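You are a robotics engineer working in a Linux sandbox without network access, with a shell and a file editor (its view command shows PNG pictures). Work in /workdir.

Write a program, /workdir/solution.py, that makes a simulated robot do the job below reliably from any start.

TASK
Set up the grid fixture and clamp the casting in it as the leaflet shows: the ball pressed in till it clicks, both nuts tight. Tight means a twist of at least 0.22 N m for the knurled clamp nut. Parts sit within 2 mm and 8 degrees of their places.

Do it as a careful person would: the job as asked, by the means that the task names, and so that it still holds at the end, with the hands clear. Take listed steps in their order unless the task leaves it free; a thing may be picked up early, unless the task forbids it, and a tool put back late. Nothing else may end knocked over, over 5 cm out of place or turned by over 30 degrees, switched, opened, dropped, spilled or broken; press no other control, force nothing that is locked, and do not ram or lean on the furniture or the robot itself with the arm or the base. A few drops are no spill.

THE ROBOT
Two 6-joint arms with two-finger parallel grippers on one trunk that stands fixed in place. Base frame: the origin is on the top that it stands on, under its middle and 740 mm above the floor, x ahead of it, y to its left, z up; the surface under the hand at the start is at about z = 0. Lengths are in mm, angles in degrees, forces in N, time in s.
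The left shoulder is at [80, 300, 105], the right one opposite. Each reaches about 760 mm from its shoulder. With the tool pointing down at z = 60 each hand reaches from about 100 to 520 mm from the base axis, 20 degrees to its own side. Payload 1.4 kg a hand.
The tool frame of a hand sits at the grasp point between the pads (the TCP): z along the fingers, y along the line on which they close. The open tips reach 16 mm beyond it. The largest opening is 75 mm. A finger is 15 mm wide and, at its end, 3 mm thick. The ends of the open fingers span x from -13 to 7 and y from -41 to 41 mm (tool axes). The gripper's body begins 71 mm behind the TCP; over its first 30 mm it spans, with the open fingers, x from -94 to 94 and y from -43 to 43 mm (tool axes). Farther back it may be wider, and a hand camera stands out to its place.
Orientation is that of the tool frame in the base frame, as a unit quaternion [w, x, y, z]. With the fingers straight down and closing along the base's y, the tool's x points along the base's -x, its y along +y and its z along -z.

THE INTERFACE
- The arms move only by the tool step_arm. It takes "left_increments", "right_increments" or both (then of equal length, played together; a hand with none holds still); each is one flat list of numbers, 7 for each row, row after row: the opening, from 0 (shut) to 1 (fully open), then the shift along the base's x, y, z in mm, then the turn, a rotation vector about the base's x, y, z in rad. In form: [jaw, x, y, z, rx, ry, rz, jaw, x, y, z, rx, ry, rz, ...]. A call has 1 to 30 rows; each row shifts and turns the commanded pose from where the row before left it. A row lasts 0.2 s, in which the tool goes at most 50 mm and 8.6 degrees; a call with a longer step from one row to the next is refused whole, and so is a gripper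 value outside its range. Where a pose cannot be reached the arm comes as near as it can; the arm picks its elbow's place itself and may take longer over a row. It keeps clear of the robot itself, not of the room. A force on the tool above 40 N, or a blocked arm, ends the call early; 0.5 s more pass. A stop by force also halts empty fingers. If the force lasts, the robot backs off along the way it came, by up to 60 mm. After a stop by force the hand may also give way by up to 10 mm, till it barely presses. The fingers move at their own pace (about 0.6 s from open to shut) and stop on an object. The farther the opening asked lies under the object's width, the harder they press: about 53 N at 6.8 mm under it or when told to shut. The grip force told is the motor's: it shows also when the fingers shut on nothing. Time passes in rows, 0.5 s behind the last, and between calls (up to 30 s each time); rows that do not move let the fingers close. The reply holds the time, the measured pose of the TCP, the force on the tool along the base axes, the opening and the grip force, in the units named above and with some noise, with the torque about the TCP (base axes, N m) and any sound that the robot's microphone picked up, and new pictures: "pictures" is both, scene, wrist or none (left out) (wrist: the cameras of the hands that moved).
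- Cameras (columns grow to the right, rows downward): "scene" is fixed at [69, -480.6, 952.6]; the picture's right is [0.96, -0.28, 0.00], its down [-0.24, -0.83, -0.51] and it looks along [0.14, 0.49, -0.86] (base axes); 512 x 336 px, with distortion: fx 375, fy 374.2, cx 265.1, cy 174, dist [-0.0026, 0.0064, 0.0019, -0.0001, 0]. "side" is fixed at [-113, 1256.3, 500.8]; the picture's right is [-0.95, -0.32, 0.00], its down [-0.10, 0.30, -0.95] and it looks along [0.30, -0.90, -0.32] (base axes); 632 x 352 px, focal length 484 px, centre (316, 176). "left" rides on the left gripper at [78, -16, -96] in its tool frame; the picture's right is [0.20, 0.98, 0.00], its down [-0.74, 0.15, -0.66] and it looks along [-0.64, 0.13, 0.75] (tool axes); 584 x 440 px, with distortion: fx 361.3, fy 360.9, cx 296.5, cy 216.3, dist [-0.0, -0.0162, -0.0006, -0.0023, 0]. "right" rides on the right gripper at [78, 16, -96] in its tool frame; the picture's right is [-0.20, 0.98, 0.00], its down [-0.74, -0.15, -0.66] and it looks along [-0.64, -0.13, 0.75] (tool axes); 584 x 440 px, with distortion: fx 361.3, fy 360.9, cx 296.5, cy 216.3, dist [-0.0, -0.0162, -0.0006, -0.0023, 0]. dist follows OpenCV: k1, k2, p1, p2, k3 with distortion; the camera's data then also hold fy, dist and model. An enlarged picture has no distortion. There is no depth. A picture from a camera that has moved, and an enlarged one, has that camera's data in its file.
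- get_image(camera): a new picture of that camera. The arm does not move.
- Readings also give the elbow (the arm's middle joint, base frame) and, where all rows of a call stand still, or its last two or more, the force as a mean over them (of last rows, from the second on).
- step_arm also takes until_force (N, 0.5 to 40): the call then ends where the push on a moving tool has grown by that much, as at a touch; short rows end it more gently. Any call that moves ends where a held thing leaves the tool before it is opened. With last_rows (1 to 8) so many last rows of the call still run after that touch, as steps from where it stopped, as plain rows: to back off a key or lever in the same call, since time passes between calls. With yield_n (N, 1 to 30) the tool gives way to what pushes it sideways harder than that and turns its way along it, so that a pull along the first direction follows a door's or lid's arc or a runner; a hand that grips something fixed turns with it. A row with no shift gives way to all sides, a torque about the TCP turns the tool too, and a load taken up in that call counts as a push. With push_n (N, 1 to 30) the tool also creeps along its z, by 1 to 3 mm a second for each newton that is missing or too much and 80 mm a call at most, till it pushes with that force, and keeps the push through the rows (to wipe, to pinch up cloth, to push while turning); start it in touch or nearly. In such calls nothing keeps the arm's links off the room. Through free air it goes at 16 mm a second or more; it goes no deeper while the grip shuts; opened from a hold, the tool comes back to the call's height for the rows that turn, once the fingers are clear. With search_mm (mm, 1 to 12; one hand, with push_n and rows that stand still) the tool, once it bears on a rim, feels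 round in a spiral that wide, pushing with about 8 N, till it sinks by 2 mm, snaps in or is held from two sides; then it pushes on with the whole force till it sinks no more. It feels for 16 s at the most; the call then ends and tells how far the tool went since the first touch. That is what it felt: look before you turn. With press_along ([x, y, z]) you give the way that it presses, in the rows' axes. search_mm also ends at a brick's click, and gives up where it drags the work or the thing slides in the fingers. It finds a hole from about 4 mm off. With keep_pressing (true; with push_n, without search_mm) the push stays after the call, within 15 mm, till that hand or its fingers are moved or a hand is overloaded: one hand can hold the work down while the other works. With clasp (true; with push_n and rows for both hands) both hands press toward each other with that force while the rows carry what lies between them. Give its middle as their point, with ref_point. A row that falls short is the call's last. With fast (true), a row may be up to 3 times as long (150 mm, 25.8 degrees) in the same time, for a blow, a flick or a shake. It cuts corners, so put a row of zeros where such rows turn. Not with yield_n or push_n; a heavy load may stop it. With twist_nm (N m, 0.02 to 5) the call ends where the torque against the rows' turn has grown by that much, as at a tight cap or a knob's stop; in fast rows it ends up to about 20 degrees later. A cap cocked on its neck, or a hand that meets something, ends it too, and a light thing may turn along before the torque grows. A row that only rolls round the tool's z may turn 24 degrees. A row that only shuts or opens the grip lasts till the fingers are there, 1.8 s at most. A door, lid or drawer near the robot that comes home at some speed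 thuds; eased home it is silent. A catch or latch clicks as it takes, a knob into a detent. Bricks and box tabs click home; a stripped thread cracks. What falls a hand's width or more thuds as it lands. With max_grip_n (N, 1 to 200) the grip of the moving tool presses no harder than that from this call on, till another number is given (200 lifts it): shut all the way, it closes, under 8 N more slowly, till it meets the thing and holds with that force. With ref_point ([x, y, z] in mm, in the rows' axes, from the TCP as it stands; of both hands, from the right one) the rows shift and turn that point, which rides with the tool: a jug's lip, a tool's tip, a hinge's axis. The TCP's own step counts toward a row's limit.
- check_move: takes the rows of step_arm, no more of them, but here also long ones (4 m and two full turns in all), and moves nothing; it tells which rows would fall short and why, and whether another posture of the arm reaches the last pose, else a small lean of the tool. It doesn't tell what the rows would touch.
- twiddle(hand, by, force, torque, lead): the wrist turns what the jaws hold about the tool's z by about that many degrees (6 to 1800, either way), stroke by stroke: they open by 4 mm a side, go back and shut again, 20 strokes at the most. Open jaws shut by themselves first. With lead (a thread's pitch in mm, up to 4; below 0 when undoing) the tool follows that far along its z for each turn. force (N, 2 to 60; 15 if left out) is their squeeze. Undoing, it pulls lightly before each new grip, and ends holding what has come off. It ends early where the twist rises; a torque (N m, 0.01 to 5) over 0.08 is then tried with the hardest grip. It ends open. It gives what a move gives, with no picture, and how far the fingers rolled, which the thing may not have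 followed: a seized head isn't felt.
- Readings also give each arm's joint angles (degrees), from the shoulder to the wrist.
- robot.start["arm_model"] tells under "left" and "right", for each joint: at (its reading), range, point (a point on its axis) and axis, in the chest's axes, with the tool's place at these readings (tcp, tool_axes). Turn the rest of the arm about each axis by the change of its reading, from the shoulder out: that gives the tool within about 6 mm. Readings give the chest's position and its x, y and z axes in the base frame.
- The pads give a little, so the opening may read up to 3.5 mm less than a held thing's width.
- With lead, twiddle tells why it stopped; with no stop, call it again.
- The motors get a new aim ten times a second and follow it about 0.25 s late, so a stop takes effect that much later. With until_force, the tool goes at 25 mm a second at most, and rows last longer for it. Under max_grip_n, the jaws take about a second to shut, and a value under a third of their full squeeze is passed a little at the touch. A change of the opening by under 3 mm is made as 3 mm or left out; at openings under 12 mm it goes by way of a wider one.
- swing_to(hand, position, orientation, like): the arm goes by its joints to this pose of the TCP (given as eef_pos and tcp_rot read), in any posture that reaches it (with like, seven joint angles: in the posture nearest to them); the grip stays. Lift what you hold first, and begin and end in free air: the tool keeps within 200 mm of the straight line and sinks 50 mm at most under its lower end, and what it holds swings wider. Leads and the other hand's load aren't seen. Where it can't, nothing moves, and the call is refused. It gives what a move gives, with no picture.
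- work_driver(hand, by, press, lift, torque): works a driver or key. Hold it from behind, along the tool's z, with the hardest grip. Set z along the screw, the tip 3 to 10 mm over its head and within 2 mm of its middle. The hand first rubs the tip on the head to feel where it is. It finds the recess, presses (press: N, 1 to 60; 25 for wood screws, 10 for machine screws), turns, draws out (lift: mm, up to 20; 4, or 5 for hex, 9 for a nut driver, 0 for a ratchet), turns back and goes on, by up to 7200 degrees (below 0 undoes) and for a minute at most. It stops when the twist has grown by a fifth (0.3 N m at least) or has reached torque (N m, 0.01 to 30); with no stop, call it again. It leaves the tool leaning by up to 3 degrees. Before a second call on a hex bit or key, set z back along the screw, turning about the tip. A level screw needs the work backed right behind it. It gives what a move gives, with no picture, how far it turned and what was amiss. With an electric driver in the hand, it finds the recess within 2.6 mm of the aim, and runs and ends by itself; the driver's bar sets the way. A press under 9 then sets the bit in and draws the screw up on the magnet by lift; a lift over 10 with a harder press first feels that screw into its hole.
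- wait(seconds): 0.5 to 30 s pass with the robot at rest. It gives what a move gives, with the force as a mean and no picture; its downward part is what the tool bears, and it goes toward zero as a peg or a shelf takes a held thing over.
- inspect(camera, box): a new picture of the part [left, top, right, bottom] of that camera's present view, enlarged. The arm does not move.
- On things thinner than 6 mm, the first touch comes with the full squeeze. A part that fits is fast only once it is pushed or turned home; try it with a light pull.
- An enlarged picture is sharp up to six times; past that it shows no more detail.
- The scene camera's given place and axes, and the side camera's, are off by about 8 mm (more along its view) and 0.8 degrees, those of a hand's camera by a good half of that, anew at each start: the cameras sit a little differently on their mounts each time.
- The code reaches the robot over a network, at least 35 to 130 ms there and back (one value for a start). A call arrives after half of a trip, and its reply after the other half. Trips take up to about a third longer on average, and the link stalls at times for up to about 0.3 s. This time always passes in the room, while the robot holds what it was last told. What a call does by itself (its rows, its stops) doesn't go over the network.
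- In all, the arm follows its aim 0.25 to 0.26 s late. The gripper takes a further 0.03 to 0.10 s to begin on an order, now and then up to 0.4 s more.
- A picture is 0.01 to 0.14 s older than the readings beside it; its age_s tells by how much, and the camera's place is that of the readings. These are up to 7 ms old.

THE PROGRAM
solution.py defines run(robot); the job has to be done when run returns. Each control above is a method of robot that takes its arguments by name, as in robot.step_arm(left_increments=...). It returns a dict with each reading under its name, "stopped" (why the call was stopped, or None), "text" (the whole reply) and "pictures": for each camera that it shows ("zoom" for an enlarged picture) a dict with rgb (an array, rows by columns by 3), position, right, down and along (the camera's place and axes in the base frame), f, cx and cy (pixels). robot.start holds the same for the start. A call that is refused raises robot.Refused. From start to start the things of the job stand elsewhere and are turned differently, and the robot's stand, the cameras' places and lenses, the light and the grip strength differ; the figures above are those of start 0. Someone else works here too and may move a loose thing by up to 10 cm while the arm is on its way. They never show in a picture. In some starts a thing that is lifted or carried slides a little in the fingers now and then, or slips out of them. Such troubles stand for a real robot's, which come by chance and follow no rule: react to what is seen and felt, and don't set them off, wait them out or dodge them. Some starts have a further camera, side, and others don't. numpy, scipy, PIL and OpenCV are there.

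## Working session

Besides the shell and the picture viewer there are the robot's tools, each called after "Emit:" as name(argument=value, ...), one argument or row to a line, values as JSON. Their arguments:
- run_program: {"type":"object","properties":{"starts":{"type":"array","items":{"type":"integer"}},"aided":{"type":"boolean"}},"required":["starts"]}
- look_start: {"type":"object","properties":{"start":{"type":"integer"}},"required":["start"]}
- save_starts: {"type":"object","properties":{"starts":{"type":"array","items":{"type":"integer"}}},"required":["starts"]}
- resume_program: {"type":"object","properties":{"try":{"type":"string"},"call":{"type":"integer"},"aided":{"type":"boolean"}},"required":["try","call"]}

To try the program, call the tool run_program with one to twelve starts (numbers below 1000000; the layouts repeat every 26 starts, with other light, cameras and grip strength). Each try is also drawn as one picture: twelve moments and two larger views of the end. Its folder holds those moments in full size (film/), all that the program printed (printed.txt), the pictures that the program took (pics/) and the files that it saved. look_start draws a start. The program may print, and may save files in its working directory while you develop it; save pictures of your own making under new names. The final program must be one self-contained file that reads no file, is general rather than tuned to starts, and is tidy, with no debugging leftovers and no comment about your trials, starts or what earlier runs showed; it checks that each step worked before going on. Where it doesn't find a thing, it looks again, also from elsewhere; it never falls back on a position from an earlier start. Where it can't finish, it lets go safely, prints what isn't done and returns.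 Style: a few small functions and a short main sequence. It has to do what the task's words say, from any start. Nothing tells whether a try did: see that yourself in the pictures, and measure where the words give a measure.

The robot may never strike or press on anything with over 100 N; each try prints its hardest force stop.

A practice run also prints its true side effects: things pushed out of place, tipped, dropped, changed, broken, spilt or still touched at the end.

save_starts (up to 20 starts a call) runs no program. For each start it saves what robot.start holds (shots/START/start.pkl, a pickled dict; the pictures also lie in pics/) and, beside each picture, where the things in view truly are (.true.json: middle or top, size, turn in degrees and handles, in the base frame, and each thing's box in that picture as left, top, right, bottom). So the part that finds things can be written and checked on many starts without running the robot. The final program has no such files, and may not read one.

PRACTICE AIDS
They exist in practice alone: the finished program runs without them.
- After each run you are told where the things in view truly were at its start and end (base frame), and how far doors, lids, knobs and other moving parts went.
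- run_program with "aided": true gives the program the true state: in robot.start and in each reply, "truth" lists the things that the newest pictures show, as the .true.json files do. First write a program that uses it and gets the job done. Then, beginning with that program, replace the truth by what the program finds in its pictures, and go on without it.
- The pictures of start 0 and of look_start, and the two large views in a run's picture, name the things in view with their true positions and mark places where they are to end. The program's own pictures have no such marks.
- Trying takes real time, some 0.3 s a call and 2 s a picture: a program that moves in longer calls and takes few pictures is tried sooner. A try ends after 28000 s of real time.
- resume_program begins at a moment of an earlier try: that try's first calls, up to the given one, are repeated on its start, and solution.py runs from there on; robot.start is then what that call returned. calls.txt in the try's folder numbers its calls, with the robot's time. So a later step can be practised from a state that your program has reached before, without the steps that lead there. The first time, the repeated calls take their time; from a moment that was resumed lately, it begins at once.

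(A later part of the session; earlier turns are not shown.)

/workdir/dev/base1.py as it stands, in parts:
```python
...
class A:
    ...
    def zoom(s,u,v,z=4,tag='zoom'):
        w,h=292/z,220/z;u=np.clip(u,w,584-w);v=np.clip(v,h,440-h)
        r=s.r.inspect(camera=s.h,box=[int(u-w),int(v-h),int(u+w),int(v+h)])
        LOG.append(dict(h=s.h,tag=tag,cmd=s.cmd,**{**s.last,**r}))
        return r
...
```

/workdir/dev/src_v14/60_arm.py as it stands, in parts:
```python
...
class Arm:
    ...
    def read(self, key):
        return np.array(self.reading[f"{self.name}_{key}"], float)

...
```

Emit:
run_program(
  starts=[118,119,120,121,122,123,124,125,126,127,128,129],
)

```text
start 118: the program ran to its end; ended at 2016 s after 851 calls; force stops 0; side effects: none; picture: runs/055_start118/film.png
truly, at the start (base frame, mm): yellow rest pad middle [114.0, 178.0, 14.0], turned -3.0 degrees; yellow rest pad middle [228.0, 164.0, 14.0], turned -126.0 degrees; yellow rest pad middle [296.0, -190.0, 14.0], turned 13.0 degrees; blue locating pin middle [105.0, -58.0, 21.0], turned -29.0 degrees; blue locating pin middle [116.0, -9.0, 21.0], turned -77.0 degrees; red heel post middle [293.0, 95.0, 22.0], turned -179.0 degrees; red heel post middle [236.0, -188.0, 22.0], turned -96.0 degrees; bearing cover casting middle [330.0, -314.0, 13.0], turned 0.0 degrees; black strap clamp middle [450.0, -411.0, 6.0], turned 14.0 degrees; black strap clamp middle [379.0, -522.0, 6.0], turned 108.0 degrees; green tooling ball middle [477.0, -21.0, 9.0], turned -46.0 degrees; knurled clamp nut middle [629.0, -523.0, 10.0], turned 131.0 degrees; knurled clamp nut middle [575.0, -391.0, 10.0], turned 105.0 degrees; locator block middle [191.0, 64.0, 9.0], turned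 -45.0 degrees; fixture leaflet middle [604.0, 74.0, 133.0], turned -48.0 degrees
truly, at the end (base frame, mm): yellow rest pad middle [456.0, -173.0, 22.0], turned -107.0 degrees; yellow rest pad middle [371.0, -88.0, 22.0], turned -149.0 degrees; yellow rest pad middle [392.0, -152.0, 22.0], turned -2.0 degrees; blue locating pin middle [456.0, -131.0, 29.0], turned 68.0 degrees; blue locating pin middle [414.0, -88.0, 29.0], turned 148.0 degrees; red heel post middle [498.0, -216.0, 30.0], turned -61.0 degrees; red heel post middle [329.0, -46.0, 30.0], turned -10.0 degrees; bearing cover casting middle [413.0, -130.0, 49.0], turned -46.0 degrees; black strap clamp middle [348.0, -65.0, 49.0], turned -45.0 degrees; black strap clamp middle [480.0, -197.0, 49.0], turned 135.0 degrees; green tooling ball middle [435.0, -237.0, 32.0], turned -175.0 degrees; knurled clamp nut middle [477.0, -194.0, 65.0], turned 119.0 degrees; knurled clamp nut middle [350.0, -67.0, 65.0], turned 115.0 degrees
The fixture is set up and the casting is clamped.

start 119: the program ran to its end; ended at 2059 s after 845 calls; force stops 0; side effects: none; picture: runs/055_start119/film.png
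truly, at the start (base frame, mm): yellow rest pad middle [464.0, 449.0, 14.0], turned -11.0 degrees; yellow rest pad middle [65.0, 95.0, 14.0], turned 147.0 degrees; yellow rest pad middle [346.0, 193.0, 14.0], turned -175.0 degrees; blue locating pin middle [148.0, 159.0, 21.0], turned -126.0 degrees; blue locating pin middle [188.0, 153.0, 21.0], turned 150.0 degrees; red heel post middle [527.0, 162.0, 22.0], turned -58.0 degrees; red heel post middle [487.0, 210.0, 22.0], turned -140.0 degrees; bearing cover casting middle [508.0, -298.0, 13.0], turned -160.0 degrees; black strap clamp middle [203.0, -108.0, 6.0], turned -49.0 degrees; black strap clamp middle [515.0, 74.0, 6.0], turned 138.0 degrees; green tooling ball middle [225.0, 62.0, 9.0], turned 11.0 degrees; knurled clamp nut middle [281.0, -227.0, 10.0], turned 34.0 degrees; knurled clamp nut middle [267.0, -291.0, 10.0], turned 49.0 degrees; locator block middle [330.0, 310.0, 9.0], turned -90.0 degrees; fixture leaflet middle [674.0, 16.0, 133.0], turned -88.0 degrees
truly, at the end (base frame, mm): yellow rest pad middle [320.0, 15.0, 22.0], turned -81.0 degrees; yellow rest pad middle [350.0, 75.0, 22.0], turned 146.0 degrees; yellow rest pad middle [350.0, -45.0, 22.0], turned -174.0 degrees; blue locating pin middle [380.0, 45.0, 29.0], turned 148.0 degrees; red heel post middle [350.0, -105.0, 30.0], turned -127.0 degrees; red heel post middle [350.0, 135.0, 30.0], turned -51.0 degrees; bearing cover casting middle [350.0, 15.0, 49.0], turned -90.0 degrees; black strap clamp middle [350.0, 109.0, 49.0], turned -90.0 degrees; black strap clamp middle [350.0, -78.0, 49.0], turned 90.0 degrees; green tooling ball middle [290.0, -75.0, 32.0], turned 108.0 degrees; knurled clamp nut middle [350.0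, 105.0, 65.0], turned 24.0 degrees; knurled clamp nut middle [350.0, -75.0, 65.0], turned 49.0 degrees; locator block middle [330.0, 310.0, 9.0], turned -90.0 degrees
The fixture is set up and the casting is clamped.

start 120: the program ran to its end; ended at 2174 s after 918 calls; force stops 0; side effects: none; picture: runs/055_start120/film.png
truly, at the start (base frame, mm): yellow rest pad middle [246.0, -192.0, 14.0], turned -107.0 degrees; yellow rest pad middle [399.0, 40.0, 14.0], turned -18.0 degrees; yellow rest pad middle [398.0, -314.0, 14.0], turned -118.0 degrees; blue locating pin middle [331.0, 89.0, 21.0], turned -88.0 degrees; blue locating pin middle [71.0, -84.0, 21.0], turned 74.0 degrees; red heel post middle [418.0, 86.0, 22.0], turned -118.0 degrees; red heel post middle [262.0, 168.0, 22.0], turned -133.0 degrees; bearing cover casting middle [608.0, -284.0, 13.0], turned -53.0 degrees; black strap clamp middle [397.0, -432.0, 6.0], turned -136.0 degrees; black strap clamp middle [640.0, -480.0, 6.0], turned -57.0 degrees; green tooling ball middle [545.0, -60.0, 9.0], turned 156.0 degrees; knurled clamp nut middle [481.0, -319.0, 10.0], turned -44.0 degrees; knurled clamp nut middle [531.0, -448.0, 10.0], turned -152.0 degrees; locator block middle [191.0, 64.0, 9.0], turned -45.0 degrees; fixture leaflet middle [675.0, 17.0, 133.0], turned -47.0 degrees
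truly, at the end (base frame, mm): yellow rest pad middle [371.0, -88.0, 22.0], turned -160.0 degrees; yellow rest pad middle [456.0, -173.0, 22.0], turned -175.0 degrees; yellow rest pad middle [392.0, -152.0, 22.0], turned -91.0 degrees; blue locating pin middle [414.0, -89.0, 29.0], turned -121.0 degrees; blue locating pin middle [456.0, -131.0, 29.0], turned -48.0 degrees; red heel post middle [329.0, -46.0, 30.0], turned -130.0 degrees; red heel post middle [498.0, -216.0, 30.0], turned 119.0 degrees; bearing cover casting middle [414.0, -131.0, 49.0], turned -45.0 degrees; black strap clamp middle [479.0, -197.0, 49.0], turned 135.0 degrees; black strap clamp middle [347.0, -65.0, 49.0], turned -44.0 degrees; green tooling ball middle [435.0, -237.0, 32.0], turned -106.0 degrees; knurled clamp nut middle [350.0, -67.0, 65.0], turned -19.0 degrees; knurled clamp nut middle [477.0, -194.0, 65.0], turned -167.0 degrees
The fixture is set up and the casting is clamped.

start 121: the program ran to its end; ended at 1750 s after 753 calls; force stops 0; side effects: none; picture: runs/055_start121/film.png
truly, at the start (base frame, mm): yellow rest pad middle [405.0, 152.0, 14.0], turned -11.0 degrees; yellow rest pad middle [157.0, -174.0, 14.0], turned -119.0 degrees; yellow rest pad middle [429.0, -38.0, 14.0], turned -80.0 degrees; blue locating pin middle [213.0, -132.0, 21.0], turned 180.0 degrees; blue locating pin middle [543.0, 15.0, 21.0], turned 9.0 degrees; red heel post middle [504.0, -31.0, 22.0], turned 1.0 degrees; red heel post middle [138.0, -33.0, 22.0], turned 17.0 degrees; bearing cover casting middle [442.0, -525.0, 13.0], turned 106.0 degrees; black strap clamp middle [153.0, -596.0, 6.0], turned -9.0 degrees; black strap clamp middle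 [431.0, -665.0, 6.0], turned -28.0 degrees; green tooling ball middle [479.0, 35.0, 9.0], turned -131.0 degrees; knurled clamp nut middle [341.0, -457.0, 10.0], turned 99.0 degrees; knurled clamp nut middle [497.0, -251.0, 10.0], turned 168.0 degrees; locator block middle [330.0, 60.0, 9.0], turned -90.0 degrees; fixture leaflet middle [671.0, -348.0, 133.0], turned -91.0 degrees; planet gear middle [365.0, 702.0, 12.0], turned -90.0 degrees
truly, at the end (base frame, mm): yellow rest pad middle [350.0, -175.0, 22.0], turned -101.0 degrees; yellow rest pad middle [320.0, -235.0, 22.0], turned -119.0 degrees; yellow rest pad middle [350.0, -295.0, 22.0], turned -40.0 degrees; blue locating pin middle [380.0, -265.0, 29.0], turned 139.0 degrees; blue locating pin middle [380.0, -205.0, 29.0], turned 17.0 degrees; red heel post middle [350.0, -355.0, 30.0], turned 152.0 degrees; red heel post middle [350.0, -115.0, 30.0], turned -2.0 degrees; bearing cover casting middle [350.0, -235.0, 49.0], turned -90.0 degrees; black strap clamp middle [350.0, -329.0, 49.0], turned 91.0 degrees; black strap clamp middle [350.0, -141.0, 49.0], turned -90.0 degrees; green tooling ball middle [290.0, -325.0, 32.0], turned -100.0 degrees; knurled clamp nut middle [350.0, -145.0, 65.0], turned 125.0 degrees; knurled clamp nut middle [350.0, -325.0, 65.0], turned 110.0 degrees; planet gear middle [365.0, 702.0, 12.0], turned -90.0 degrees; washer board middle [275.0, 767.0, 8.0], turned -90.0 degrees; planet gear middle [365.0, 777.0, 12.0], turned -90.0 degrees
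The fixture is set up and the casting is clamped.

start 122: the program ran to its end; ended at 1847 s after 793 calls; force stops 0; side effects: none; picture: runs/055_start122/film.png
truly, at the start (base frame, mm): yellow rest pad middle [136.0, 22.0, 14.0], turned -16.0 degrees; yellow rest pad middle [221.0, 26.0, 14.0], turned 131.0 degrees; yellow rest pad middle [530.0, -28.0, 14.0], turned -118.0 degrees; blue locating pin middle [437.0, 229.0, 21.0], turned -59.0 degrees; blue locating pin middle [203.0, 360.0, 21.0], turned -138.0 degrees; red heel post middle [494.0, 236.0, 22.0], turned 141.0 degrees; red heel post middle [526.0, 147.0, 22.0], turned -162.0 degrees; bearing cover casting middle [462.0, -375.0, 13.0], turned -165.0 degrees; black strap clamp middle [252.0, -498.0, 6.0], turned 155.0 degrees; black strap clamp middle [510.0, -247.0, 6.0], turned -170.0 degrees; green tooling ball middle [140.0, -110.0, 9.0], turned -112.0 degrees; knurled clamp nut middle [161.0, -481.0, 10.0], turned 165.0 degrees; knurled clamp nut middle [186.0, -177.0, 10.0], turned 117.0 degrees; locator block middle [330.0, 160.0, 9.0], turned -90.0 degrees; fixture leaflet middle [670.0, -126.0, 133.0], turned -87.0 degrees
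truly, at the end (base frame, mm): yellow rest pad middle [350.0, -195.0, 22.0], turned 131.0 degrees; yellow rest pad middle [350.0, -75.0, 22.0], turned -59.0 degrees; blue locating pin middle [380.0, -105.0, 29.0], turned -101.0 degrees; red heel post middle [350.0, -15.0, 30.0], turned 110.0 degrees; red heel post middle [350.0, -255.0, 30.0], turned -164.0 degrees; bearing cover casting middle [350.0, -135.0, 49.0], turned -90.0 degrees; black strap clamp middle [350.0, -42.0, 49.0], turned -89.0 degrees; black strap clamp middle [350.0, -229.0, 49.0], turned 90.0 degrees; green tooling ball middle [290.0, -225.0, 32.0], turned -115.0 degrees; knurled clamp nut middle [350.0, -225.0, 65.0], turned -155.0 degrees; knurled clamp nut middle [350.0, -45.0, 65.0], turned 102.0 degrees; planet gear middle [365.0, 802.0, 12.0], turned -90.0 degrees; washer board middle [275.0, 867.0, 8.0], turned -90.0 degrees
The fixture is set up and the casting is clamped.

start 123: the program ran to its end; ended at 1876 s after 766 calls; force stops 0; side effects: none; picture: runs/055_start123/film.png
truly, at the start (base frame, mm): yellow rest pad middle [473.0, -81.0, 14.0], turned 44.0 degrees; yellow rest pad middle [186.0, -162.0, 14.0], turned 48.0 degrees; yellow rest pad middle [236.0, -19.0, 14.0], turned -150.0 degrees; blue locating pin middle [141.0, -147.0, 21.0], turned -19.0 degrees; blue locating pin middle [96.0, 82.0, 21.0], turned -96.0 degrees; red heel post middle [279.0, -84.0, 22.0], turned -95.0 degrees; red heel post middle [427.0, 66.0, 22.0], turned 32.0 degrees; bearing cover casting middle [455.0, -422.0, 13.0], turned 41.0 degrees; black strap clamp middle [186.0, -341.0, 6.0], turned -104.0 degrees; black strap clamp middle [427.0, -554.0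, 6.0], turned 152.0 degrees; green tooling ball middle [153.0, -227.0, 9.0], turned 161.0 degrees; knurled clamp nut middle [238.0, -620.0, 10.0], turned 95.0 degrees; knurled clamp nut middle [269.0, -680.0, 10.0], turned -20.0 degrees; locator block middle [330.0, 60.0, 9.0], turned -90.0 degrees; fixture leaflet middle [672.0, -199.0, 133.0], turned -87.0 degrees
truly, at the end (base frame, mm): yellow rest pad middle [350.0, -175.0, 22.0], turned -66.0 degrees; yellow rest pad middle [350.0, -295.0, 22.0], turned 78.0 degrees; yellow rest pad middle [320.0, -235.0, 22.0], turned 150.0 degrees; blue locating pin middle [380.0, -265.0, 29.0], turned -57.0 degrees; blue locating pin middle [380.0, -205.0, 29.0], turned -96.0 degrees; red heel post middle [350.0, -115.0, 30.0], turned -125.0 degrees; red heel post middle [350.0, -355.0, 30.0], turned 42.0 degrees; bearing cover casting middle [349.0, -235.0, 49.0], turned -90.0 degrees; black strap clamp middle [349.0, -329.0, 49.0], turned 90.0 degrees; black strap clamp middle [349.0, -142.0, 50.0], turned -90.0 degrees; green tooling ball middle [290.0, -325.0, 32.0], turned -11.0 degrees; knurled clamp nut middle [350.0, -325.0, 65.0], turned 108.0 degrees; knurled clamp nut middle [350.0, -145.0, 66.0], turned -32.0 degrees
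The fixture is set up and the casting is clamped.

start 124: the program ran to its end; ended at 1963 s after 793 calls; force stops 0; side effects: none; picture: runs/055_start124/film.png
truly, at the start (base frame, mm): yellow rest pad middle [158.0, 21.0, 14.0], turned 54.0 degrees; yellow rest pad middle [469.0, -294.0, 14.0], turned -123.0 degrees; yellow rest pad middle [217.0, 106.0, 14.0], turned 41.0 degrees; blue locating pin middle [285.0, 188.0, 21.0], turned 49.0 degrees; blue locating pin middle [115.0, -204.0, 21.0], turned 101.0 degrees; red heel post middle [245.0, -26.0, 22.0], turned -45.0 degrees; red heel post middle [548.0, 46.0, 22.0], turned 68.0 degrees; bearing cover casting middle [418.0, -612.0, 13.0], turned -67.0 degrees; black strap clamp middle [177.0, -307.0, 6.0], turned -126.0 degrees; black strap clamp middle [167.0, -467.0, 6.0], turned -102.0 degrees; green tooling ball middle [448.0, -132.0, 9.0], turned -59.0 degrees; knurled clamp nut middle [389.0, -418.0, 10.0], turned -18.0 degrees; knurled clamp nut middle [235.0, -544.0, 10.0], turned -116.0 degrees; fixture leaflet middle [646.0, -301.0, 133.0], turned -99.0 degrees; locator block middle [330.0, 60.0, 9.0], turned -90.0 degrees; planet gear middle [365.0, 702.0, 12.0], turned -90.0 degrees
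truly, at the end (base frame, mm): yellow rest pad middle [320.0, -235.0, 22.0], turned 24.0 degrees; yellow rest pad middle [350.0, -295.0, 22.0], turned 119.0 degrees; yellow rest pad middle [350.0, -175.0, 22.0], turned 9.0 degrees; blue locating pin middle [380.0, -265.0, 29.0], turned -21.0 degrees; blue locating pin middle [380.0, -205.0, 29.0], turned 59.0 degrees; red heel post middle [350.0, -115.0, 30.0], turned -77.0 degrees; red heel post middle [350.0, -355.0, 30.0], turned 87.0 degrees; bearing cover casting middle [351.0, -235.0, 49.0], turned -91.0 degrees; black strap clamp middle [350.0, -142.0, 49.0], turned -90.0 degrees; black strap clamp middle [349.0, -328.0, 49.0], turned 90.0 degrees; green tooling ball middle [290.0, -325.0, 32.0], turned 54.0 degrees; knurled clamp nut middle [350.0, -145.0, 65.0], turned -26.0 degrees; knurled clamp nut middle [350.0, -325.0, 65.0], turned -117.0 degrees; washer board middle [275.0, 767.0, 8.0], turned -90.0 degrees; planet gear middle [365.0, 702.0, 12.0], turned -90.0 degrees; planet gear middle [365.0, 777.0, 12.0], turned -90.0 degrees
The fixture is set up and the casting is clamped.

start 125: the program ran to its end; ended at 2054 s after 854 calls; force stops 0; side effects: none; picture: runs/055_start125/film.png
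truly, at the start (base frame, mm): yellow rest pad middle [229.0, -34.0, 14.0], turned -52.0 degrees; yellow rest pad middle [484.0, -66.0, 14.0], turned 35.0 degrees; yellow rest pad middle [189.0, -129.0, 14.0], turned 137.0 degrees; blue locating pin middle [476.0, -222.0, 21.0], turned -118.0 degrees; blue locating pin middle [471.0, 241.0, 21.0], turned -19.0 degrees; red heel post middle [149.0, 55.0, 22.0], turned 136.0 degrees; red heel post middle [189.0, 208.0, 22.0], turned 30.0 degrees; bearing cover casting middle [469.0, -445.0, 13.0], turned 63.0 degrees; black strap clamp middle [209.0, -261.0, 6.0], turned 80.0 degrees; black strap clamp middle [483.0, -276.0, 6.0], turned 17.0 degrees; green tooling ball middle [366.0, 46.0, 9.0], turned -151.0 degrees; knurled clamp nut middle [357.0, -596.0, 10.0], turned -88.0 degrees; knurled clamp nut middle [105.0, -453.0, 10.0], turned -132.0 degrees; locator block middle [330.0, 160.0, 9.0], turned -90.0 degrees; fixture leaflet middle [671.0, -158.0, 133.0], turned -86.0 degrees
truly, at the end (base frame, mm): yellow rest pad middle [350.0, -195.0, 22.0], turned -162.0 degrees; yellow rest pad middle [350.0, -75.0, 22.0], turned 46.0 degrees; yellow rest pad middle [320.0, -135.0, 22.0], turned 108.0 degrees; blue locating pin middle [380.0, -165.0, 29.0], turned -108.0 degrees; blue locating pin middle [380.0, -105.0, 29.0], turned -58.0 degrees; red heel post middle [350.0, -15.0, 30.0], turned 117.0 degrees; red heel post middle [350.0, -255.0, 30.0], turned 10.0 degrees; bearing cover casting middle [350.0, -136.0, 49.0], turned -90.0 degrees; black strap clamp middle [349.0, -229.0, 49.0], turned 90.0 degrees; black strap clamp middle [350.0, -41.0, 49.0], turned -89.0 degrees; green tooling ball middle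 [290.0, -225.0, 32.0], turned -116.0 degrees; knurled clamp nut middle [350.0, -45.0, 65.0], turned -50.0 degrees; knurled clamp nut middle [350.0, -225.0, 65.0], turned -38.0 degrees; planet gear middle [365.0, 802.0, 12.0], turned -90.0 degrees; washer board middle [275.0, 867.0, 8.0], turned -90.0 degrees
The fixture is set up and the casting is clamped.

start 126: the program ran to its end; ended at 1881 s after 794 calls; force stops 0; side effects: none; picture: runs/055_start126/film.png
truly, at the start (base frame, mm): yellow rest pad middle [301.0, 86.0, 14.0], turned 170.0 degrees; yellow rest pad middle [276.0, -172.0, 14.0], turned 43.0 degrees; yellow rest pad middle [199.0, -142.0, 14.0], turned 63.0 degrees; blue locating pin middle [375.0, 103.0, 21.0], turned -22.0 degrees; blue locating pin middle [287.0, 229.0, 21.0], turned -14.0 degrees; red heel post middle [536.0, -83.0, 22.0], turned 49.0 degrees; red heel post middle [334.0, -182.0, 22.0], turned 118.0 degrees; bearing cover casting middle [617.0, -237.0, 13.0], turned 172.0 degrees; black strap clamp middle [518.0, -512.0, 6.0], turned 47.0 degrees; black strap clamp middle [458.0, -321.0, 6.0], turned -135.0 degrees; green tooling ball middle [403.0, -249.0, 9.0], turned -130.0 degrees; knurled clamp nut middle [319.0, -237.0, 10.0], turned 69.0 degrees; knurled clamp nut middle [456.0, -452.0, 10.0], turned -86.0 degrees; locator block middle [191.0, 64.0, 9.0], turned -45.0 degrees; fixture leaflet middle [568.0, 113.0, 133.0], turned -42.0 degrees
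truly, at the end (base frame, mm): yellow rest pad middle [456.0, -173.0, 22.0], turned -36.0 degrees; yellow rest pad middle [371.0, -88.0, 22.0], turned -23.0 degrees; yellow rest pad middle [392.0, -152.0, 22.0], turned 38.0 degrees; blue locating pin middle [413.0, -88.0, 29.0], turned -56.0 degrees; blue locating pin middle [456.0, -131.0, 29.0], turned -49.0 degrees; red heel post middle [498.0, -216.0, 30.0], turned -14.0 degrees; red heel post middle [329.0, -46.0, 30.0], turned 64.0 degrees; bearing cover casting middle [414.0, -131.0, 49.0], turned -45.0 degrees; black strap clamp middle [348.0, -65.0, 49.0], turned -44.0 degrees; black strap clamp middle [479.0, -197.0, 49.0], turned 135.0 degrees; green tooling ball middle [435.0, -237.0, 32.0], turned -121.0 degrees; knurled clamp nut middle [477.0, -194.0, 65.0], turned 16.0 degrees; knurled clamp nut middle [350.0, -67.0, 65.0], turned -66.0 degrees
The fixture is set up and the casting is clamped.

start 127: the program ran to its end; ended at 1993 s after 795 calls; force stops 0; side effects: none; picture: runs/055_start127/film.png
truly, at the start (base frame, mm): yellow rest pad middle [171.0, 92.0, 14.0], turned -86.0 degrees; yellow rest pad middle [152.0, -75.0, 14.0], turned 103.0 degrees; yellow rest pad middle [247.0, -138.0, 14.0], turned -41.0 degrees; blue locating pin middle [414.0, 38.0, 21.0], turned -164.0 degrees; blue locating pin middle [315.0, 39.0, 9.0], turned -173.0 degrees; red heel post middle [478.0, -75.0, 22.0], turned -41.0 degrees; red heel post middle [432.0, 76.0, 22.0], turned -172.0 degrees; bearing cover casting middle [504.0, -435.0, 13.0], turned -173.0 degrees; black strap clamp middle [155.0, -226.0, 6.0], turned 99.0 degrees; black strap clamp middle [492.0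, -149.0, 6.0], turned -91.0 degrees; green tooling ball middle [225.0, -71.0, 9.0], turned 5.0 degrees; knurled clamp nut middle [307.0, -364.0, 10.0], turned -65.0 degrees; knurled clamp nut middle [352.0, -446.0, 10.0], turned -172.0 degrees; locator block middle [330.0, 161.0, 9.0], turned -90.0 degrees; fixture leaflet middle [646.0, -129.0, 133.0], turned -91.0 degrees
truly, at the end (base frame, mm): yellow rest pad middle [320.0, -135.0, 22.0], turned 61.0 degrees; yellow rest pad middle [350.0, -75.0, 22.0], turned 86.0 degrees; blue locating pin middle [380.0, -165.0, 29.0], turned 145.0 degrees; blue locating pin middle [380.0, -105.0, 29.0], turned -63.0 degrees; red heel post middle [350.0, -15.0, 30.0], turned 29.0 degrees; red heel post middle [350.0, -255.0, 30.0], turned -33.0 degrees; bearing cover casting middle [350.0, -135.0, 49.0], turned -90.0 degrees; black strap clamp middle [350.0, -42.0, 49.0], turned -90.0 degrees; black strap clamp middle [350.0, -229.0, 49.0], turned 90.0 degrees; green tooling ball middle [290.0, -225.0, 32.0], turned 85.0 degrees; knurled clamp nut middle [350.0, -45.0, 65.0], turned -41.0 degrees; knurled clamp nut middle [350.0, -225.0, 65.0], turned -173.0 degrees; planet gear middle [365.0, 802.0, 12.0], turned -90.0 degrees; washer board middle [275.0, 867.0, 8.0], turned -90.0 degrees
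The fixture is set up and the casting is clamped.

start 128: the program ran to its end; ended at 1912 s after 813 calls; force stops 0; side effects: none; picture: runs/055_start128/film.png
truly, at the start (base frame, mm): yellow rest pad middle [470.0, 148.0, 14.0], turned -66.0 degrees; yellow rest pad middle [373.0, 127.0, 14.0], turned 100.0 degrees; yellow rest pad middle [202.0, -11.0, 14.0], turned 123.0 degrees; blue locating pin middle [469.0, 222.0, 21.0], turned -69.0 degrees; blue locating pin middle [225.0, 59.0, 21.0], turned -108.0 degrees; red heel post middle [469.0, 26.0, 22.0], turned -155.0 degrees; red heel post middle [188.0, 100.0, 22.0], turned 154.0 degrees; bearing cover casting middle [317.0, -448.0, 13.0], turned -180.0 degrees; black strap clamp middle [187.0, -307.0, 6.0], turned 32.0 degrees; black strap clamp middle [201.0, -104.0, 6.0], turned -36.0 degrees; green tooling ball middle [422.0, 293.0, 9.0], turned -43.0 degrees; knurled clamp nut middle [221.0, -186.0, 10.0], turned -116.0 degrees; knurled clamp nut middle [361.0, -249.0, 10.0], turned -176.0 degrees; locator block middle [330.0, 260.0, 9.0], turned -90.0 degrees; fixture leaflet middle [620.0, 27.0, 133.0], turned -93.0 degrees
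truly, at the end (base frame, mm): yellow rest pad middle [350.0, 25.0, 22.0], turned -124.0 degrees; yellow rest pad middle [350.0, -95.0, 22.0], turned 71.0 degrees; yellow rest pad middle [320.0, -35.0, 22.0], turned 104.0 degrees; blue locating pin middle [380.0, -5.0, 29.0], turned -109.0 degrees; blue locating pin middle [380.0, -65.0, 29.0], turned -147.0 degrees; red heel post middle [350.0, -155.0, 30.0], turned -94.0 degrees; red heel post middle [350.0, 85.0, 30.0], turned -84.0 degrees; bearing cover casting middle [350.0, -35.0, 49.0], turned -90.0 degrees; black strap clamp middle [349.0, -129.0, 49.0], turned 90.0 degrees; black strap clamp middle [350.0, 59.0, 49.0], turned -89.0 degrees; green tooling ball middle [290.0, -125.0, 32.0], turned -92.0 degrees; knurled clamp nut middle [350.0, -125.0, 65.0], turned -160.0 degrees; knurled clamp nut middle [350.0, 55.0, 65.0], turned 172.0 degrees; locator block middle [330.0, 260.0, 9.0], turned -90.0 degrees
The fixture is set up and the casting is clamped.

start 129: the program ran to its end; ended at 1889 s after 834 calls; force stops 0; side effects: none; picture: runs/055_start129/film.png
truly, at the start (base frame, mm): yellow rest pad middle [613.0, 252.0, 14.0], turned -67.0 degrees; yellow rest pad middle [732.0, 377.0, 14.0], turned 144.0 degrees; yellow rest pad middle [542.0, 231.0, 14.0], turned 168.0 degrees; blue locating pin middle [280.0, 378.0, 21.0], turned 15.0 degrees; blue locating pin middle [586.0, 201.0, 21.0], turned -148.0 degrees; red heel post middle [333.0, 350.0, 22.0], turned 71.0 degrees; red heel post middle [329.0, 291.0, 22.0], turned -123.0 degrees; bearing cover casting middle [212.0, -114.0, 13.0], turned -177.0 degrees; black strap clamp middle [202.0, 319.0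, 6.0], turned -136.0 degrees; black strap clamp middle [4.0, 165.0, 6.0], turned -43.0 degrees; green tooling ball middle [425.0, 69.0, 9.0], turned -92.0 degrees; knurled clamp nut middle [100.0, -16.0, 10.0], turned 126.0 degrees; knurled clamp nut middle [182.0, 143.0, 10.0], turned 101.0 degrees; locator block middle [559.0, 375.0, 9.0], turned -135.0 degrees; fixture leaflet middle [622.0, 15.0, 133.0], turned -131.0 degrees
truly, at the end (base frame, mm): yellow rest pad middle [407.0, 194.0, 22.0], turned -33.0 degrees; yellow rest pad middle [322.0, 110.0, 22.0], turned 168.0 degrees; yellow rest pad middle [343.0, 173.0, 22.0], turned 142.0 degrees; blue locating pin middle [364.0, 110.0, 29.0], turned -42.0 degrees; blue locating pin middle [407.0, 152.0, 29.0], turned -146.0 degrees; red heel post middle [279.0, 67.0, 30.0], turned -45.0 degrees; red heel post middle [449.0, 237.0, 30.0], turned -129.0 degrees; bearing cover casting middle [364.0, 152.0, 49.0], turned -135.0 degrees; black strap clamp middle [430.0, 218.0, 49.0], turned -135.0 degrees; black strap clamp middle [298.0, 87.0, 49.0], turned 45.0 degrees; green tooling ball middle [258.0, 131.0, 32.0], turned 114.0 degrees; knurled clamp nut middle [428.0, 216.0, 65.0], turned -57.0 degrees; knurled clamp nut middle [301.0, 88.0, 65.0], turned 59.0 degrees
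The fixture is set up and the casting is clamped.
```

```bash
cd /workdir/runs/055_start123 && ls; head -5 calls.txt | cut -c1-200; ls pics/*zoom.png | wc -l; python3 - <<'E'
import glob,cv2,numpy as np
f=sorted(glob.glob('pics/*zoom.png'))
f=f[-40:]
ims=[]
for p in f:
    im=cv2.resize(cv2.imread(p),(234,176));cv2.putText(im,p[5:8],(3,15),0,.5,(0,0,255),1);ims.append(im)
rows=[np.hstack(ims[i:i+8]) for i in range(0,40,8)]
cv2.imwrite('/workdir/pics/m.png',np.vstack(rows))
E
```

```text
calls.txt
film
film.png
pics
printed.txt
solution.py
1 3.7 s step_arm
2 7.3 s step_arm
3 7.5 s check_move
4 11.5 s step_arm
5 12.8 s step_arm
71
```

View /workdir/pics/m.png

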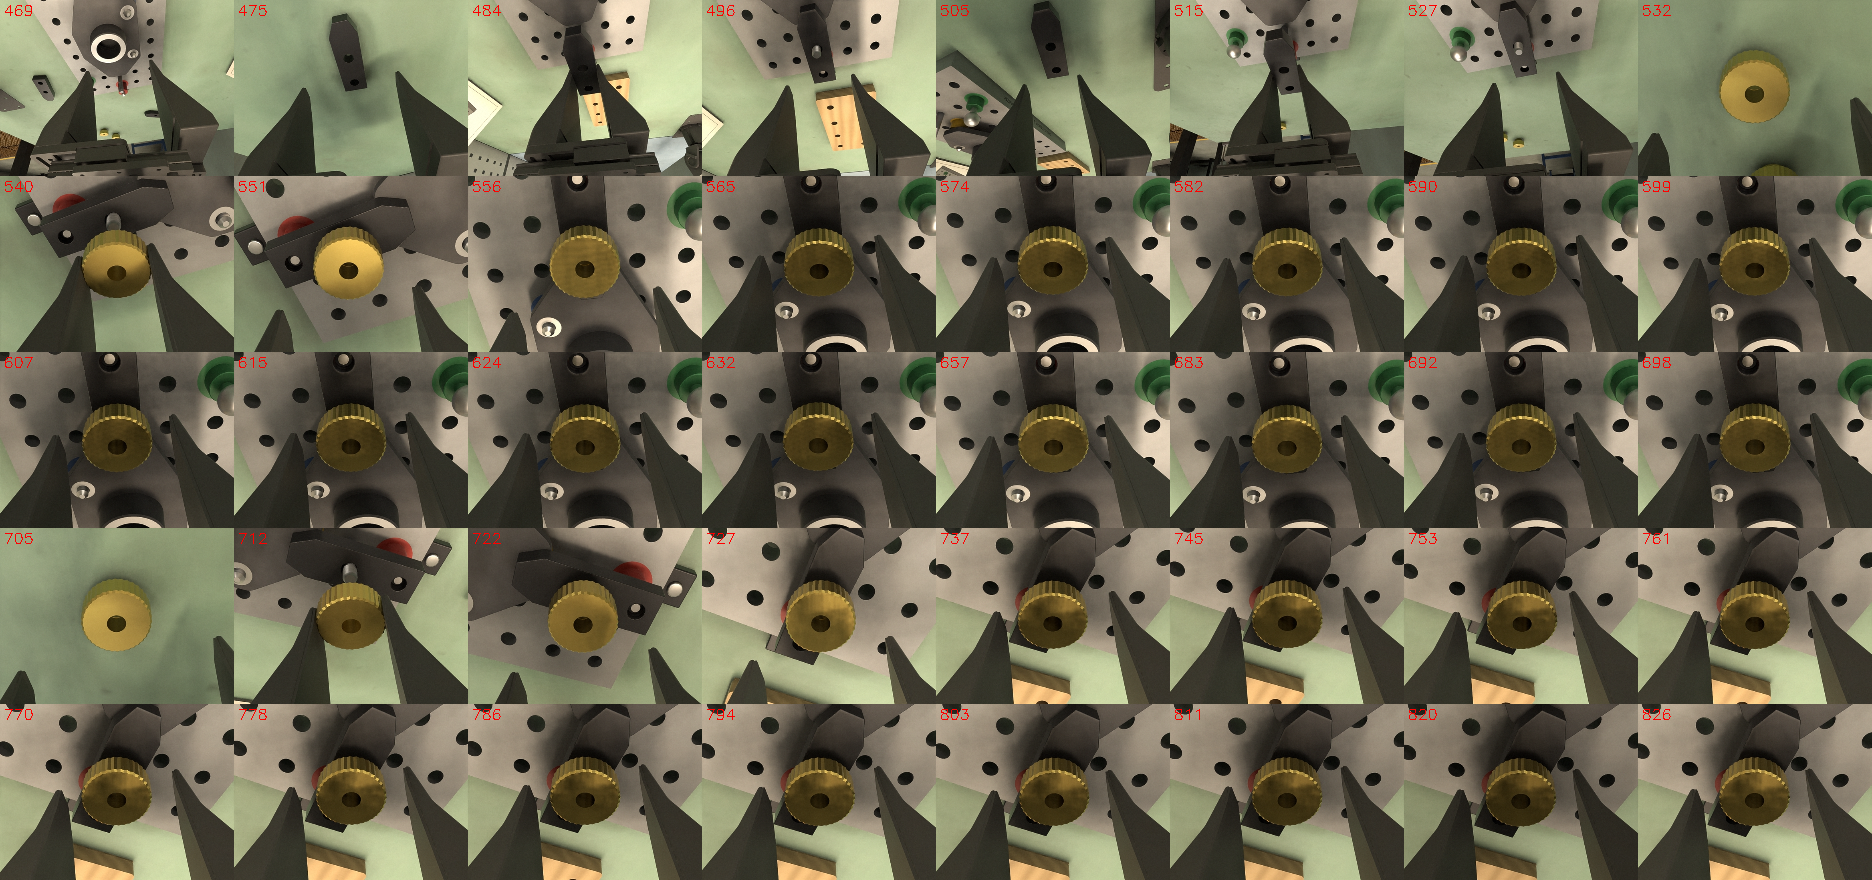

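```bash
cd /workdir/runs/055_start123 && python3 - <<'E'
import cv2,numpy as np
def g(p):
    im=cv2.imread(p).astype(np.float32)/255
    return cv2.resize(np.uint8(255*im**0.6),None,fx=1.5,fy=1.5,interpolation=cv2.INTER_CUBIC)
cv2.imwrite('/workdir/pics/m.png',np.vstack([np.hstack([g('pics/712_zoom.png'),g('pics/540_zoom.png')]),np.hstack([g('pics/722_zoom.png'),g('pics/826_zoom.png')])]))
E
cd /workdir/dev; grep -h "pushed" ../runs/0{39,40,49,52,54}_start*/notes.txt | wc -l; python3 - <<'E'
import glob,re,numpy as np
R=[]
for f in sorted(glob.glob('/workdir/runs/0[345][0-9]_start*/notes.txt')):
    t=open(f).read()
    for seg in t.split('stroke ')[1:]:
        seg=seg.split(' leg ')[0]
        v=re.findall(r'seated clamp nut [\d.]+ \d+ \[([^]]*)\]',seg)
        if len(v)>5: R.append((float(v[-1].split()[2]),f.split('/')[3]))
R.sort(reverse=True);print(len(R),R[:10])
E
```

```text
114
231 [(-4.6, '033_start64'), (-4.74, '033_start64'), (-4.9, '033_start64'), (-4.91, '033_start64'), (-4.92, '033_start64'), (-4.95, '033_start64'), (-4.95, '033_start64'), (-5.12, '033_start64'), (-5.13, '033_start64'), (-5.73, '049_start72')]
```

View /workdir/pics/m.png

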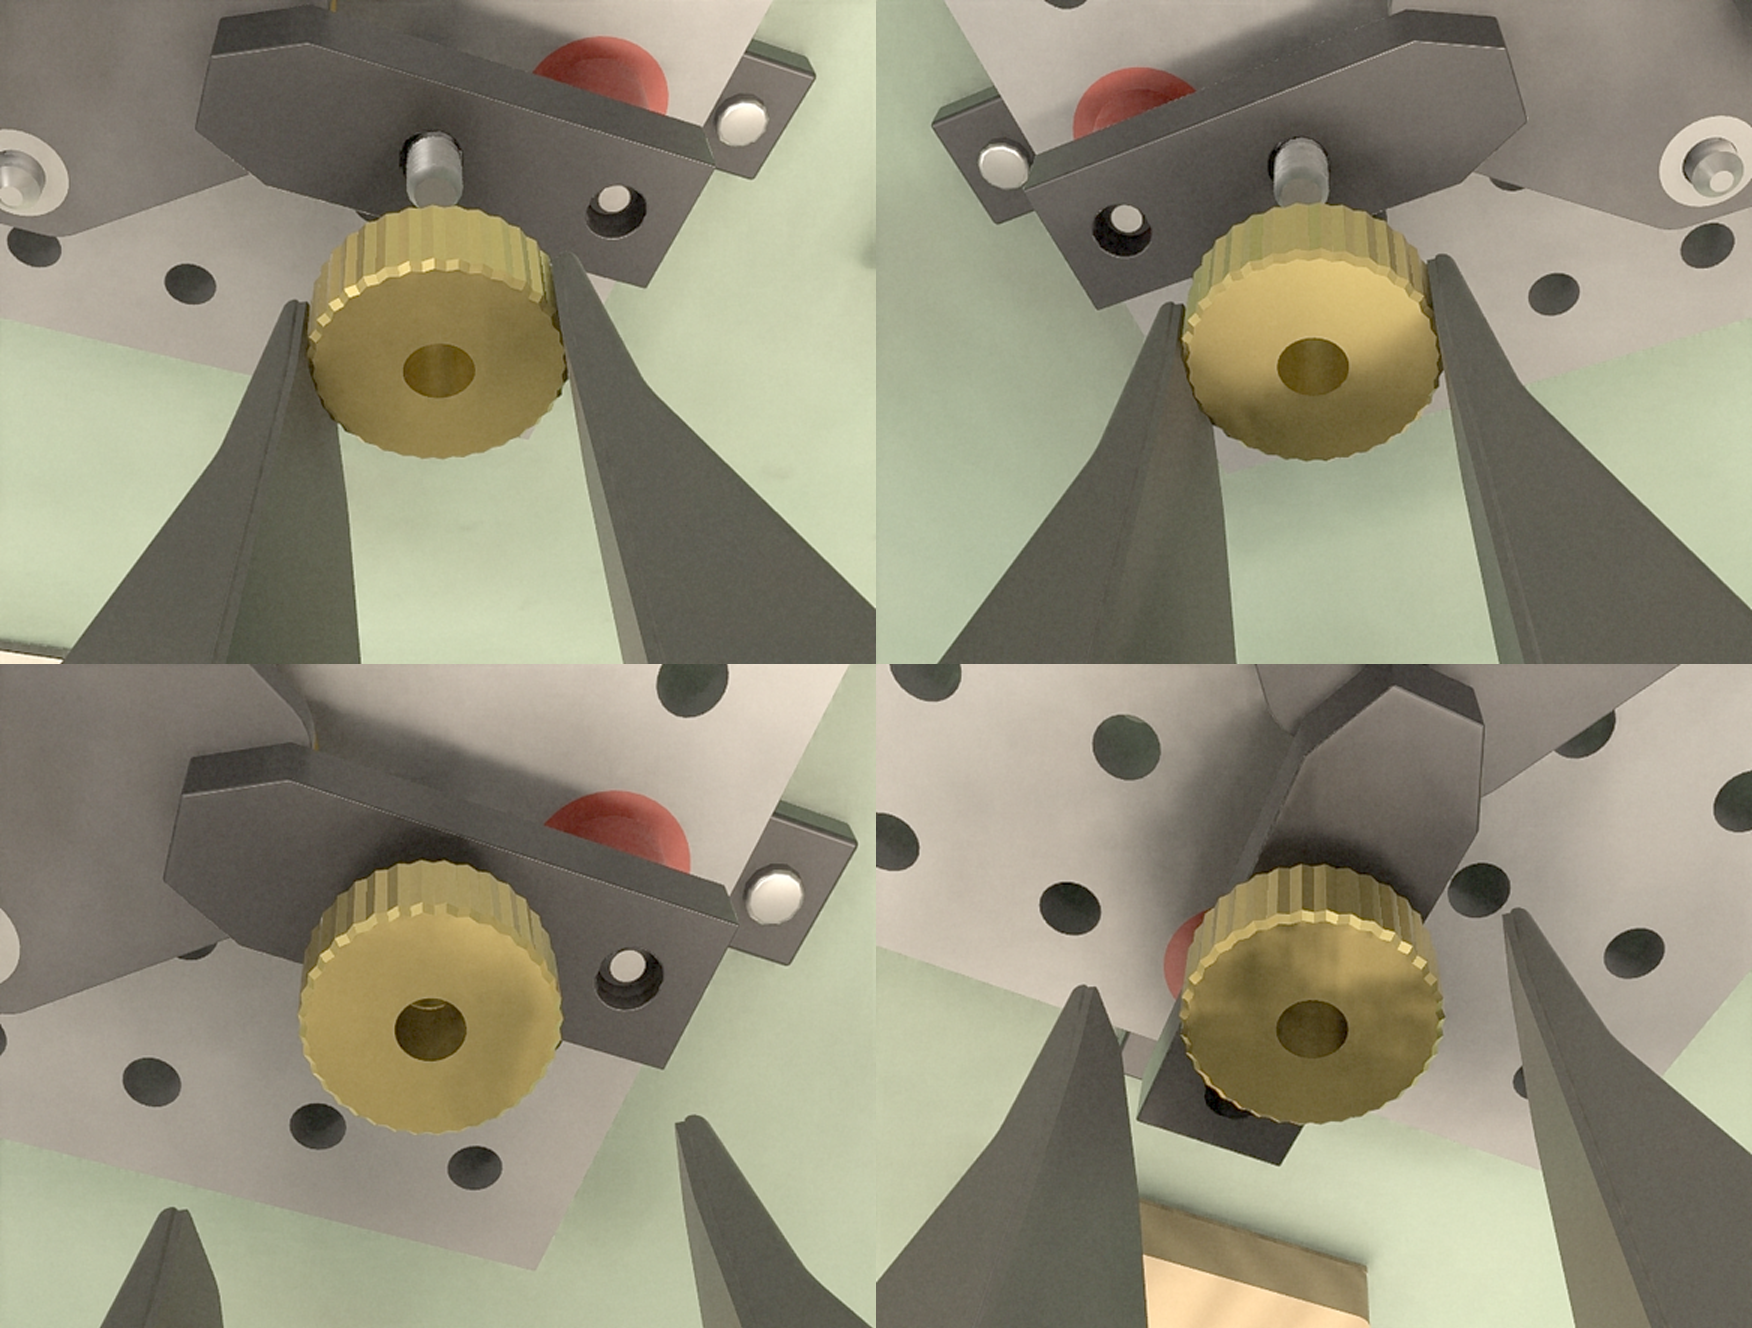

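```bash
cd /workdir/dev && for r in 049_start72 033_start64; do echo == $r; grep -v check_move ../runs/$r/notes.txt | sed -n '/leg strap/,/stroke/p' | cut -c1-150 | head -34; done; python3 - <<'E'
import glob,re,numpy as np
R=[]
for f in sorted(glob.glob('/workdir/runs/0[345][0-9]_start*/notes.txt')):
    t=open(f).read()
    for m in re.finditer(r'home \[([^]]*)\].*\n(?:.*\n)?.*pushed \[([^]]*)\](?:.*\n){1,6}?.*seated strap clamp ([\d.]+) \d+ \[([^]]*)\]',t):
        R.append((f.split('/')[3],*[np.array(m[i].split(),float) for i in (1,2,4)]))
print(len(R))
z=np.array([[r[1][2],r[2][2],r[3][2]] for r in R]);print(np.percentile(z,[1,10,50,90,99],axis=0).round(2))
for r in sorted(R,key=lambda r:-r[3][2])[:8]: print(r[0],r[1][:3],r[2][:3],r[3])
E
```

```text
== 049_start72
[419 0] leg strap clamp 18.0 right from [ 169.76 -463.99    8.3 ] 1 tilt 0 to [ 352.83 -331.18   43.  ] 1 tilt 0 span 24
[425 0] loose strap clamp 0.88 0.89 [-1.03 -1.8  -1.2  -0.02  0.02  0.01]
[426 966]   at grip 52 [-0.11  0.26  0.68 -0.06  0.25 -0.31] [ 0.9 -0.5 -0.2]
[433 0]   held 0.64 125 [ 0.06  0.43  0.77  0.33 -0.27 -0.22]
[434 0]   plate 1.0 236 [-0.26 -0.51  0.01 -0.19  0.1   0.01]
[437 996]   over [ 0.93  0.33  0.12 -0.17 -0.09  0.09]
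[438 1001]   down [-0.36  2.11 10.72  0.6   0.41  0.12] [-0.4 -0.7 -2.1]
[439 1005]   home [-0.42  0.38 -1.02  0.08 -0.35 -0.08] [-1.  -1.2 -2.1]
[440 1009]   pushed [-0.24 -1.01 -1.21  0.08 -0.36 -0.13] [-0.3  0.2 -1.3]
[443 0]   plate 1.0 293 [-0.26 -0.16  0.03 -0.13  0.1   0.08]
[444 0]   seated strap clamp 0.91 220 [ 0.02  0.38 -0.88 -0.29 -0.35 -0.21] [0.91 0.91 0.88 0.38]
[445 0] leg strap clamp 32.0 right from [ 184.33 -304.5     6.64] 1 tilt 5 to [ 355.99 -151.21   43.  ] 1 tilt 5 span 24
[451 0] loose strap clamp 0.82 0.84 [-0.2  -0.48 -0.22 -0.02  0.01 -0.23]
[453 1027]   at grip 51 [-0.2   0.74  0.64 -0.29 -0.14 -0.25] [-0.7  0.1  0. ]
[459 0]   held 0.56 119 [-0.61  0.76 -0.64  0.18  0.46  1.  ]
[460 0]   plate 1.0 334 [-0.57 -0.88  0.68 -0.06  0.14 -0.09]
[463 1053]   over [ 0.    0.05 -0.06  0.04  0.14  0.1 ]
[464 1058]   down [-0.8   1.13  9.65  0.25  0.32 -0.08] [-1.3 -1.3 -2.7]
[465 1062]   home [-0.2   0.56  0.65 -0.11 -0.47 -0.27] [ 1.7  2.1 -0.7]
[466 1066]   pushed [-0.52  0.58  0.36 -0.44 -0.78 -0.02] [-1.9 -0.1 -1.3]
[469 0]   plate 1.0 373 [-0.3  -0.36  0.19  0.15  0.11 -0.21]
[470 0]   seated strap clamp 0.89 184 [ 0.61 -0.62  0.55  0.55 -0.15 -0.25] [0.89 0.89 0.89 0.35]
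[470 0] leg clamp nut 17.0 right from [ 233.18 -547.87   13.99] 1 tilt 0 to [ 352.83 -331.18   62.  ] 1 tilt 0 span 32
[475 0] loose clamp nut 0.82 0.79 [-0.09 -2.11  0.6   0.01  0.   -0.  ]
[476 1091]   at grip 50 [ 1.43  0.74  1.02 -0.09 -0.21  0.04] [-1.1  2.3 -0.8]
[483 0]   held 0.94 215 [-0.36  0.27 -0.14  0.83  0.09 -0.75]
[484 0]   plate 0.99 184 [ 0.32 -0.17  0.19  0.04 -0.05  0.06]
[487 1117]   over [-0.2   0.04  0.34  0.12  0.1   0.04]
[488 1122]   down [ 0.32 -0.13  0.35 -0.27 -0.1  -0.07] [-1.5  0.3  2.4]
[489 1126]   home [ 0.29 -0.65  0.65 -0.13 -0.22 -0.1 ] [ 1.9 -1.   0.5]
[492 0]   plate 1.0 304 [ 0.68 -0.61  0.08  0.01 -0.13 -0.07]
[493 0]   seated clamp nut 0.87 234 [-0.01 -0.26  0.78 -0.2  -0.12 -0.  ] [0.87 0.87 0.86 0.18]
[493 0] stroke right 40 0.0
== 033_start64
[433 0] leg strap clamp 21.0 right from [ 362.57 -592.68    6.12] 1 tilt 0 to [ 350.91 -240.14   43.  ] 1 tilt 0 span 24
[439 0] loose strap clamp 0.87 0.86 [-0.47 -0.8   0.18  0.   -0.02  0.01]
[440 978]   at grip 50 [ 0.   -0.04  1.13 -0.21 -0.31 -0.02] [ 3.3 -2.   0.4]
[447 0]   held 0.72 172 [-0.25 -1.2   0.24  0.01 -0.61 -0.01]
[448 0]   plate 1.0 236 [ 0.68 -0.36 -0.18 -0.31 -0.1   0.02]
[449 995]   over [ 0.28  0.01 -0.48  0.16 -0.04  0.15]
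[450 1000]   down [-0.63 -1.98 19.41 -0.12 -0.35 -0.31] [0.  0.6 3.1]
[451 1006]   down [-0.6  -1.36 19.41  0.04 -0.2  -0.13] [0.2 0.5 3.3]
[452 1012]   down [-0.42 -1.41 19.4  -0.21 -0.43 -0.1 ] [1.1 0.2 2.5]
[453 1017]   down [-1.38 -0.76 11.79  0.01  0.58  0.05] [-0.8  0.2 -1.3]
[454 1021]   home [-0.12 -1.53 -0.69  0.09 -0.14 -0.15] [3.5 1.6 0. ]
[457 0]   plate 1.0 287 [ 0.57 -0.21  0.06 -0.11 -0.1   0.03]
[458 0]   seated strap clamp 0.9 168 [ 0.11  0.14 -1.05  0.33 -0.68  0.08] [0.9  0.9  0.83 0.31]
[458 0] leg strap clamp 22.0 right from [ 255.51 -455.93    6.61] 1 tilt 10 to [358.11 -60.28  43.  ] 1 tilt 10 span 24
[463 0] loose strap clamp 0.94 0.92 [ 1.12 -2.09 -0.86 -0.01 -0.   -0.26]
[464 1041]   at grip 49 [ 0.46  0.06  0.83  0.03 -0.22  0.11] [-0.1  0.8  0.6]
[471 0]   held 0.89 233 [-0.6  -1.16  0.26  0.07 -1.12  0.09]
[472 0]   plate 0.99 292 [ 1.29  0.36  0.81 -0.02 -0.18 -0.09]
[475 1069]   over [ 0.51  0.09  0.24 -0.07  0.04 -0.17]
[476 1074]   down [-1.65  1.09 10.79  0.11  0.33  0.4 ] [ 0.  -0.5  0.1]
[477 1078]   home [-1.18  0.31  0.05  0.52 -0.06  0.16] [ 0.   0.3 -0.5]
[480 0]   plate 1.0 297 [ 0.47  0.88  0.92 -0.11 -0.16 -0.02]
[481 0]   seated strap clamp 0.87 177 [ 0.18 -0.77 -0.36  0.13  0.85  0.37] [0.87 0.87 0.84 0.37]
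[481 0] leg clamp nut 17.0 right from [ 273.05 -350.69   13.89] 1 tilt 0 to [ 350.91 -240.14   62.  ] 1 tilt 0 span 32
[487 0] loose clamp nut 0.75 0.83 [ 2.11 -2.36 -0.23  0.    0.   -0.  ]
[488 1103]   at grip 50 [-0.51 -0.3   0.06 -0.04 -0.07  0.03] [-0.3 -0.9  0.2]
[495 0]   held 0.85 199 [-0.14 -1.13  0.4  -0.04  0.07  0.99]
[496 0]   plate 0.98 306 [ 0.33 -1.26  0.44  0.05  0.15 -0.03]
[498 1123]   over [-0.63 -0.15  0.15  0.05  0.15  0.02]
[499 1128]   down [ 0.64  0.39 -0.32 -0.17 -0.3   0.2 ] [ 1.6 -0.3  3.8]
[500 1132]   home [ 0.67 -0.06  0.02 -0.15 -0.49  0.06] [ 1.5  0.6 -0.1]
[503 0]   plate 0.99 219 [ 0.12 -1.13 -0.14 -0.16 -0.04  0.08]
[504 0]   seated clamp nut 0.86 231 [ 0.16 -0.34  0.68 -0.41 -0.2   0.  ] [0.86 0.86 0.85 0.13]
[504 0] stroke right 40 0.0
137
[[-1.33 -1.47 -1.6 ]
 [-0.83 -1.02 -1.08]
 [-0.13 -0.28 -0.68]
 [ 0.71  0.54 -0.14]
 [ 1.85  1.02  0.59]]
039_start85 [-1.09  0.79 -0.72] [-0.54  1.89  0.6 ] [ 0.44  0.08  0.67  1.56 -0.19 -0.51]
052_start95 [ 0.12 -1.13 -0.39] [-1.16  0.07 -0.61] [-0.27 -0.33  0.61 -0.3   0.74 -0.22]
049_start72 [-0.2   0.56  0.65] [-0.52  0.58  0.36] [ 0.61 -0.62  0.55  0.55 -0.15 -0.25]
039_start86 [1.42 0.03 1.17] [ 0.58 -0.37  0.63] [ 0.42 -0.29  0.48 -0.32 -0.01  0.11]
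036_start68 [ 0.63 -0.67  0.79] [ 0.54 -0.51  0.56] [-0.29 -0.09  0.42  0.1   0.19  0.02]
054_start113 [1.33 0.22 0.3 ] [ 2.   -1.18  0.63] [ 0.4   0.17  0.28  1.26 -0.76 -0.45]
052_start100 [ 0.04 -0.9  -0.19] [ 0.41 -0.46 -0.13] [ 0.93 -0.37  0.24  0.86 -0.35 -0.73]
039_start87 [0.74 0.29 0.24] [-1.34  0.82 -0.43] [-0.15  0.22 -0.05  0.07 -0.47 -0.41]
```

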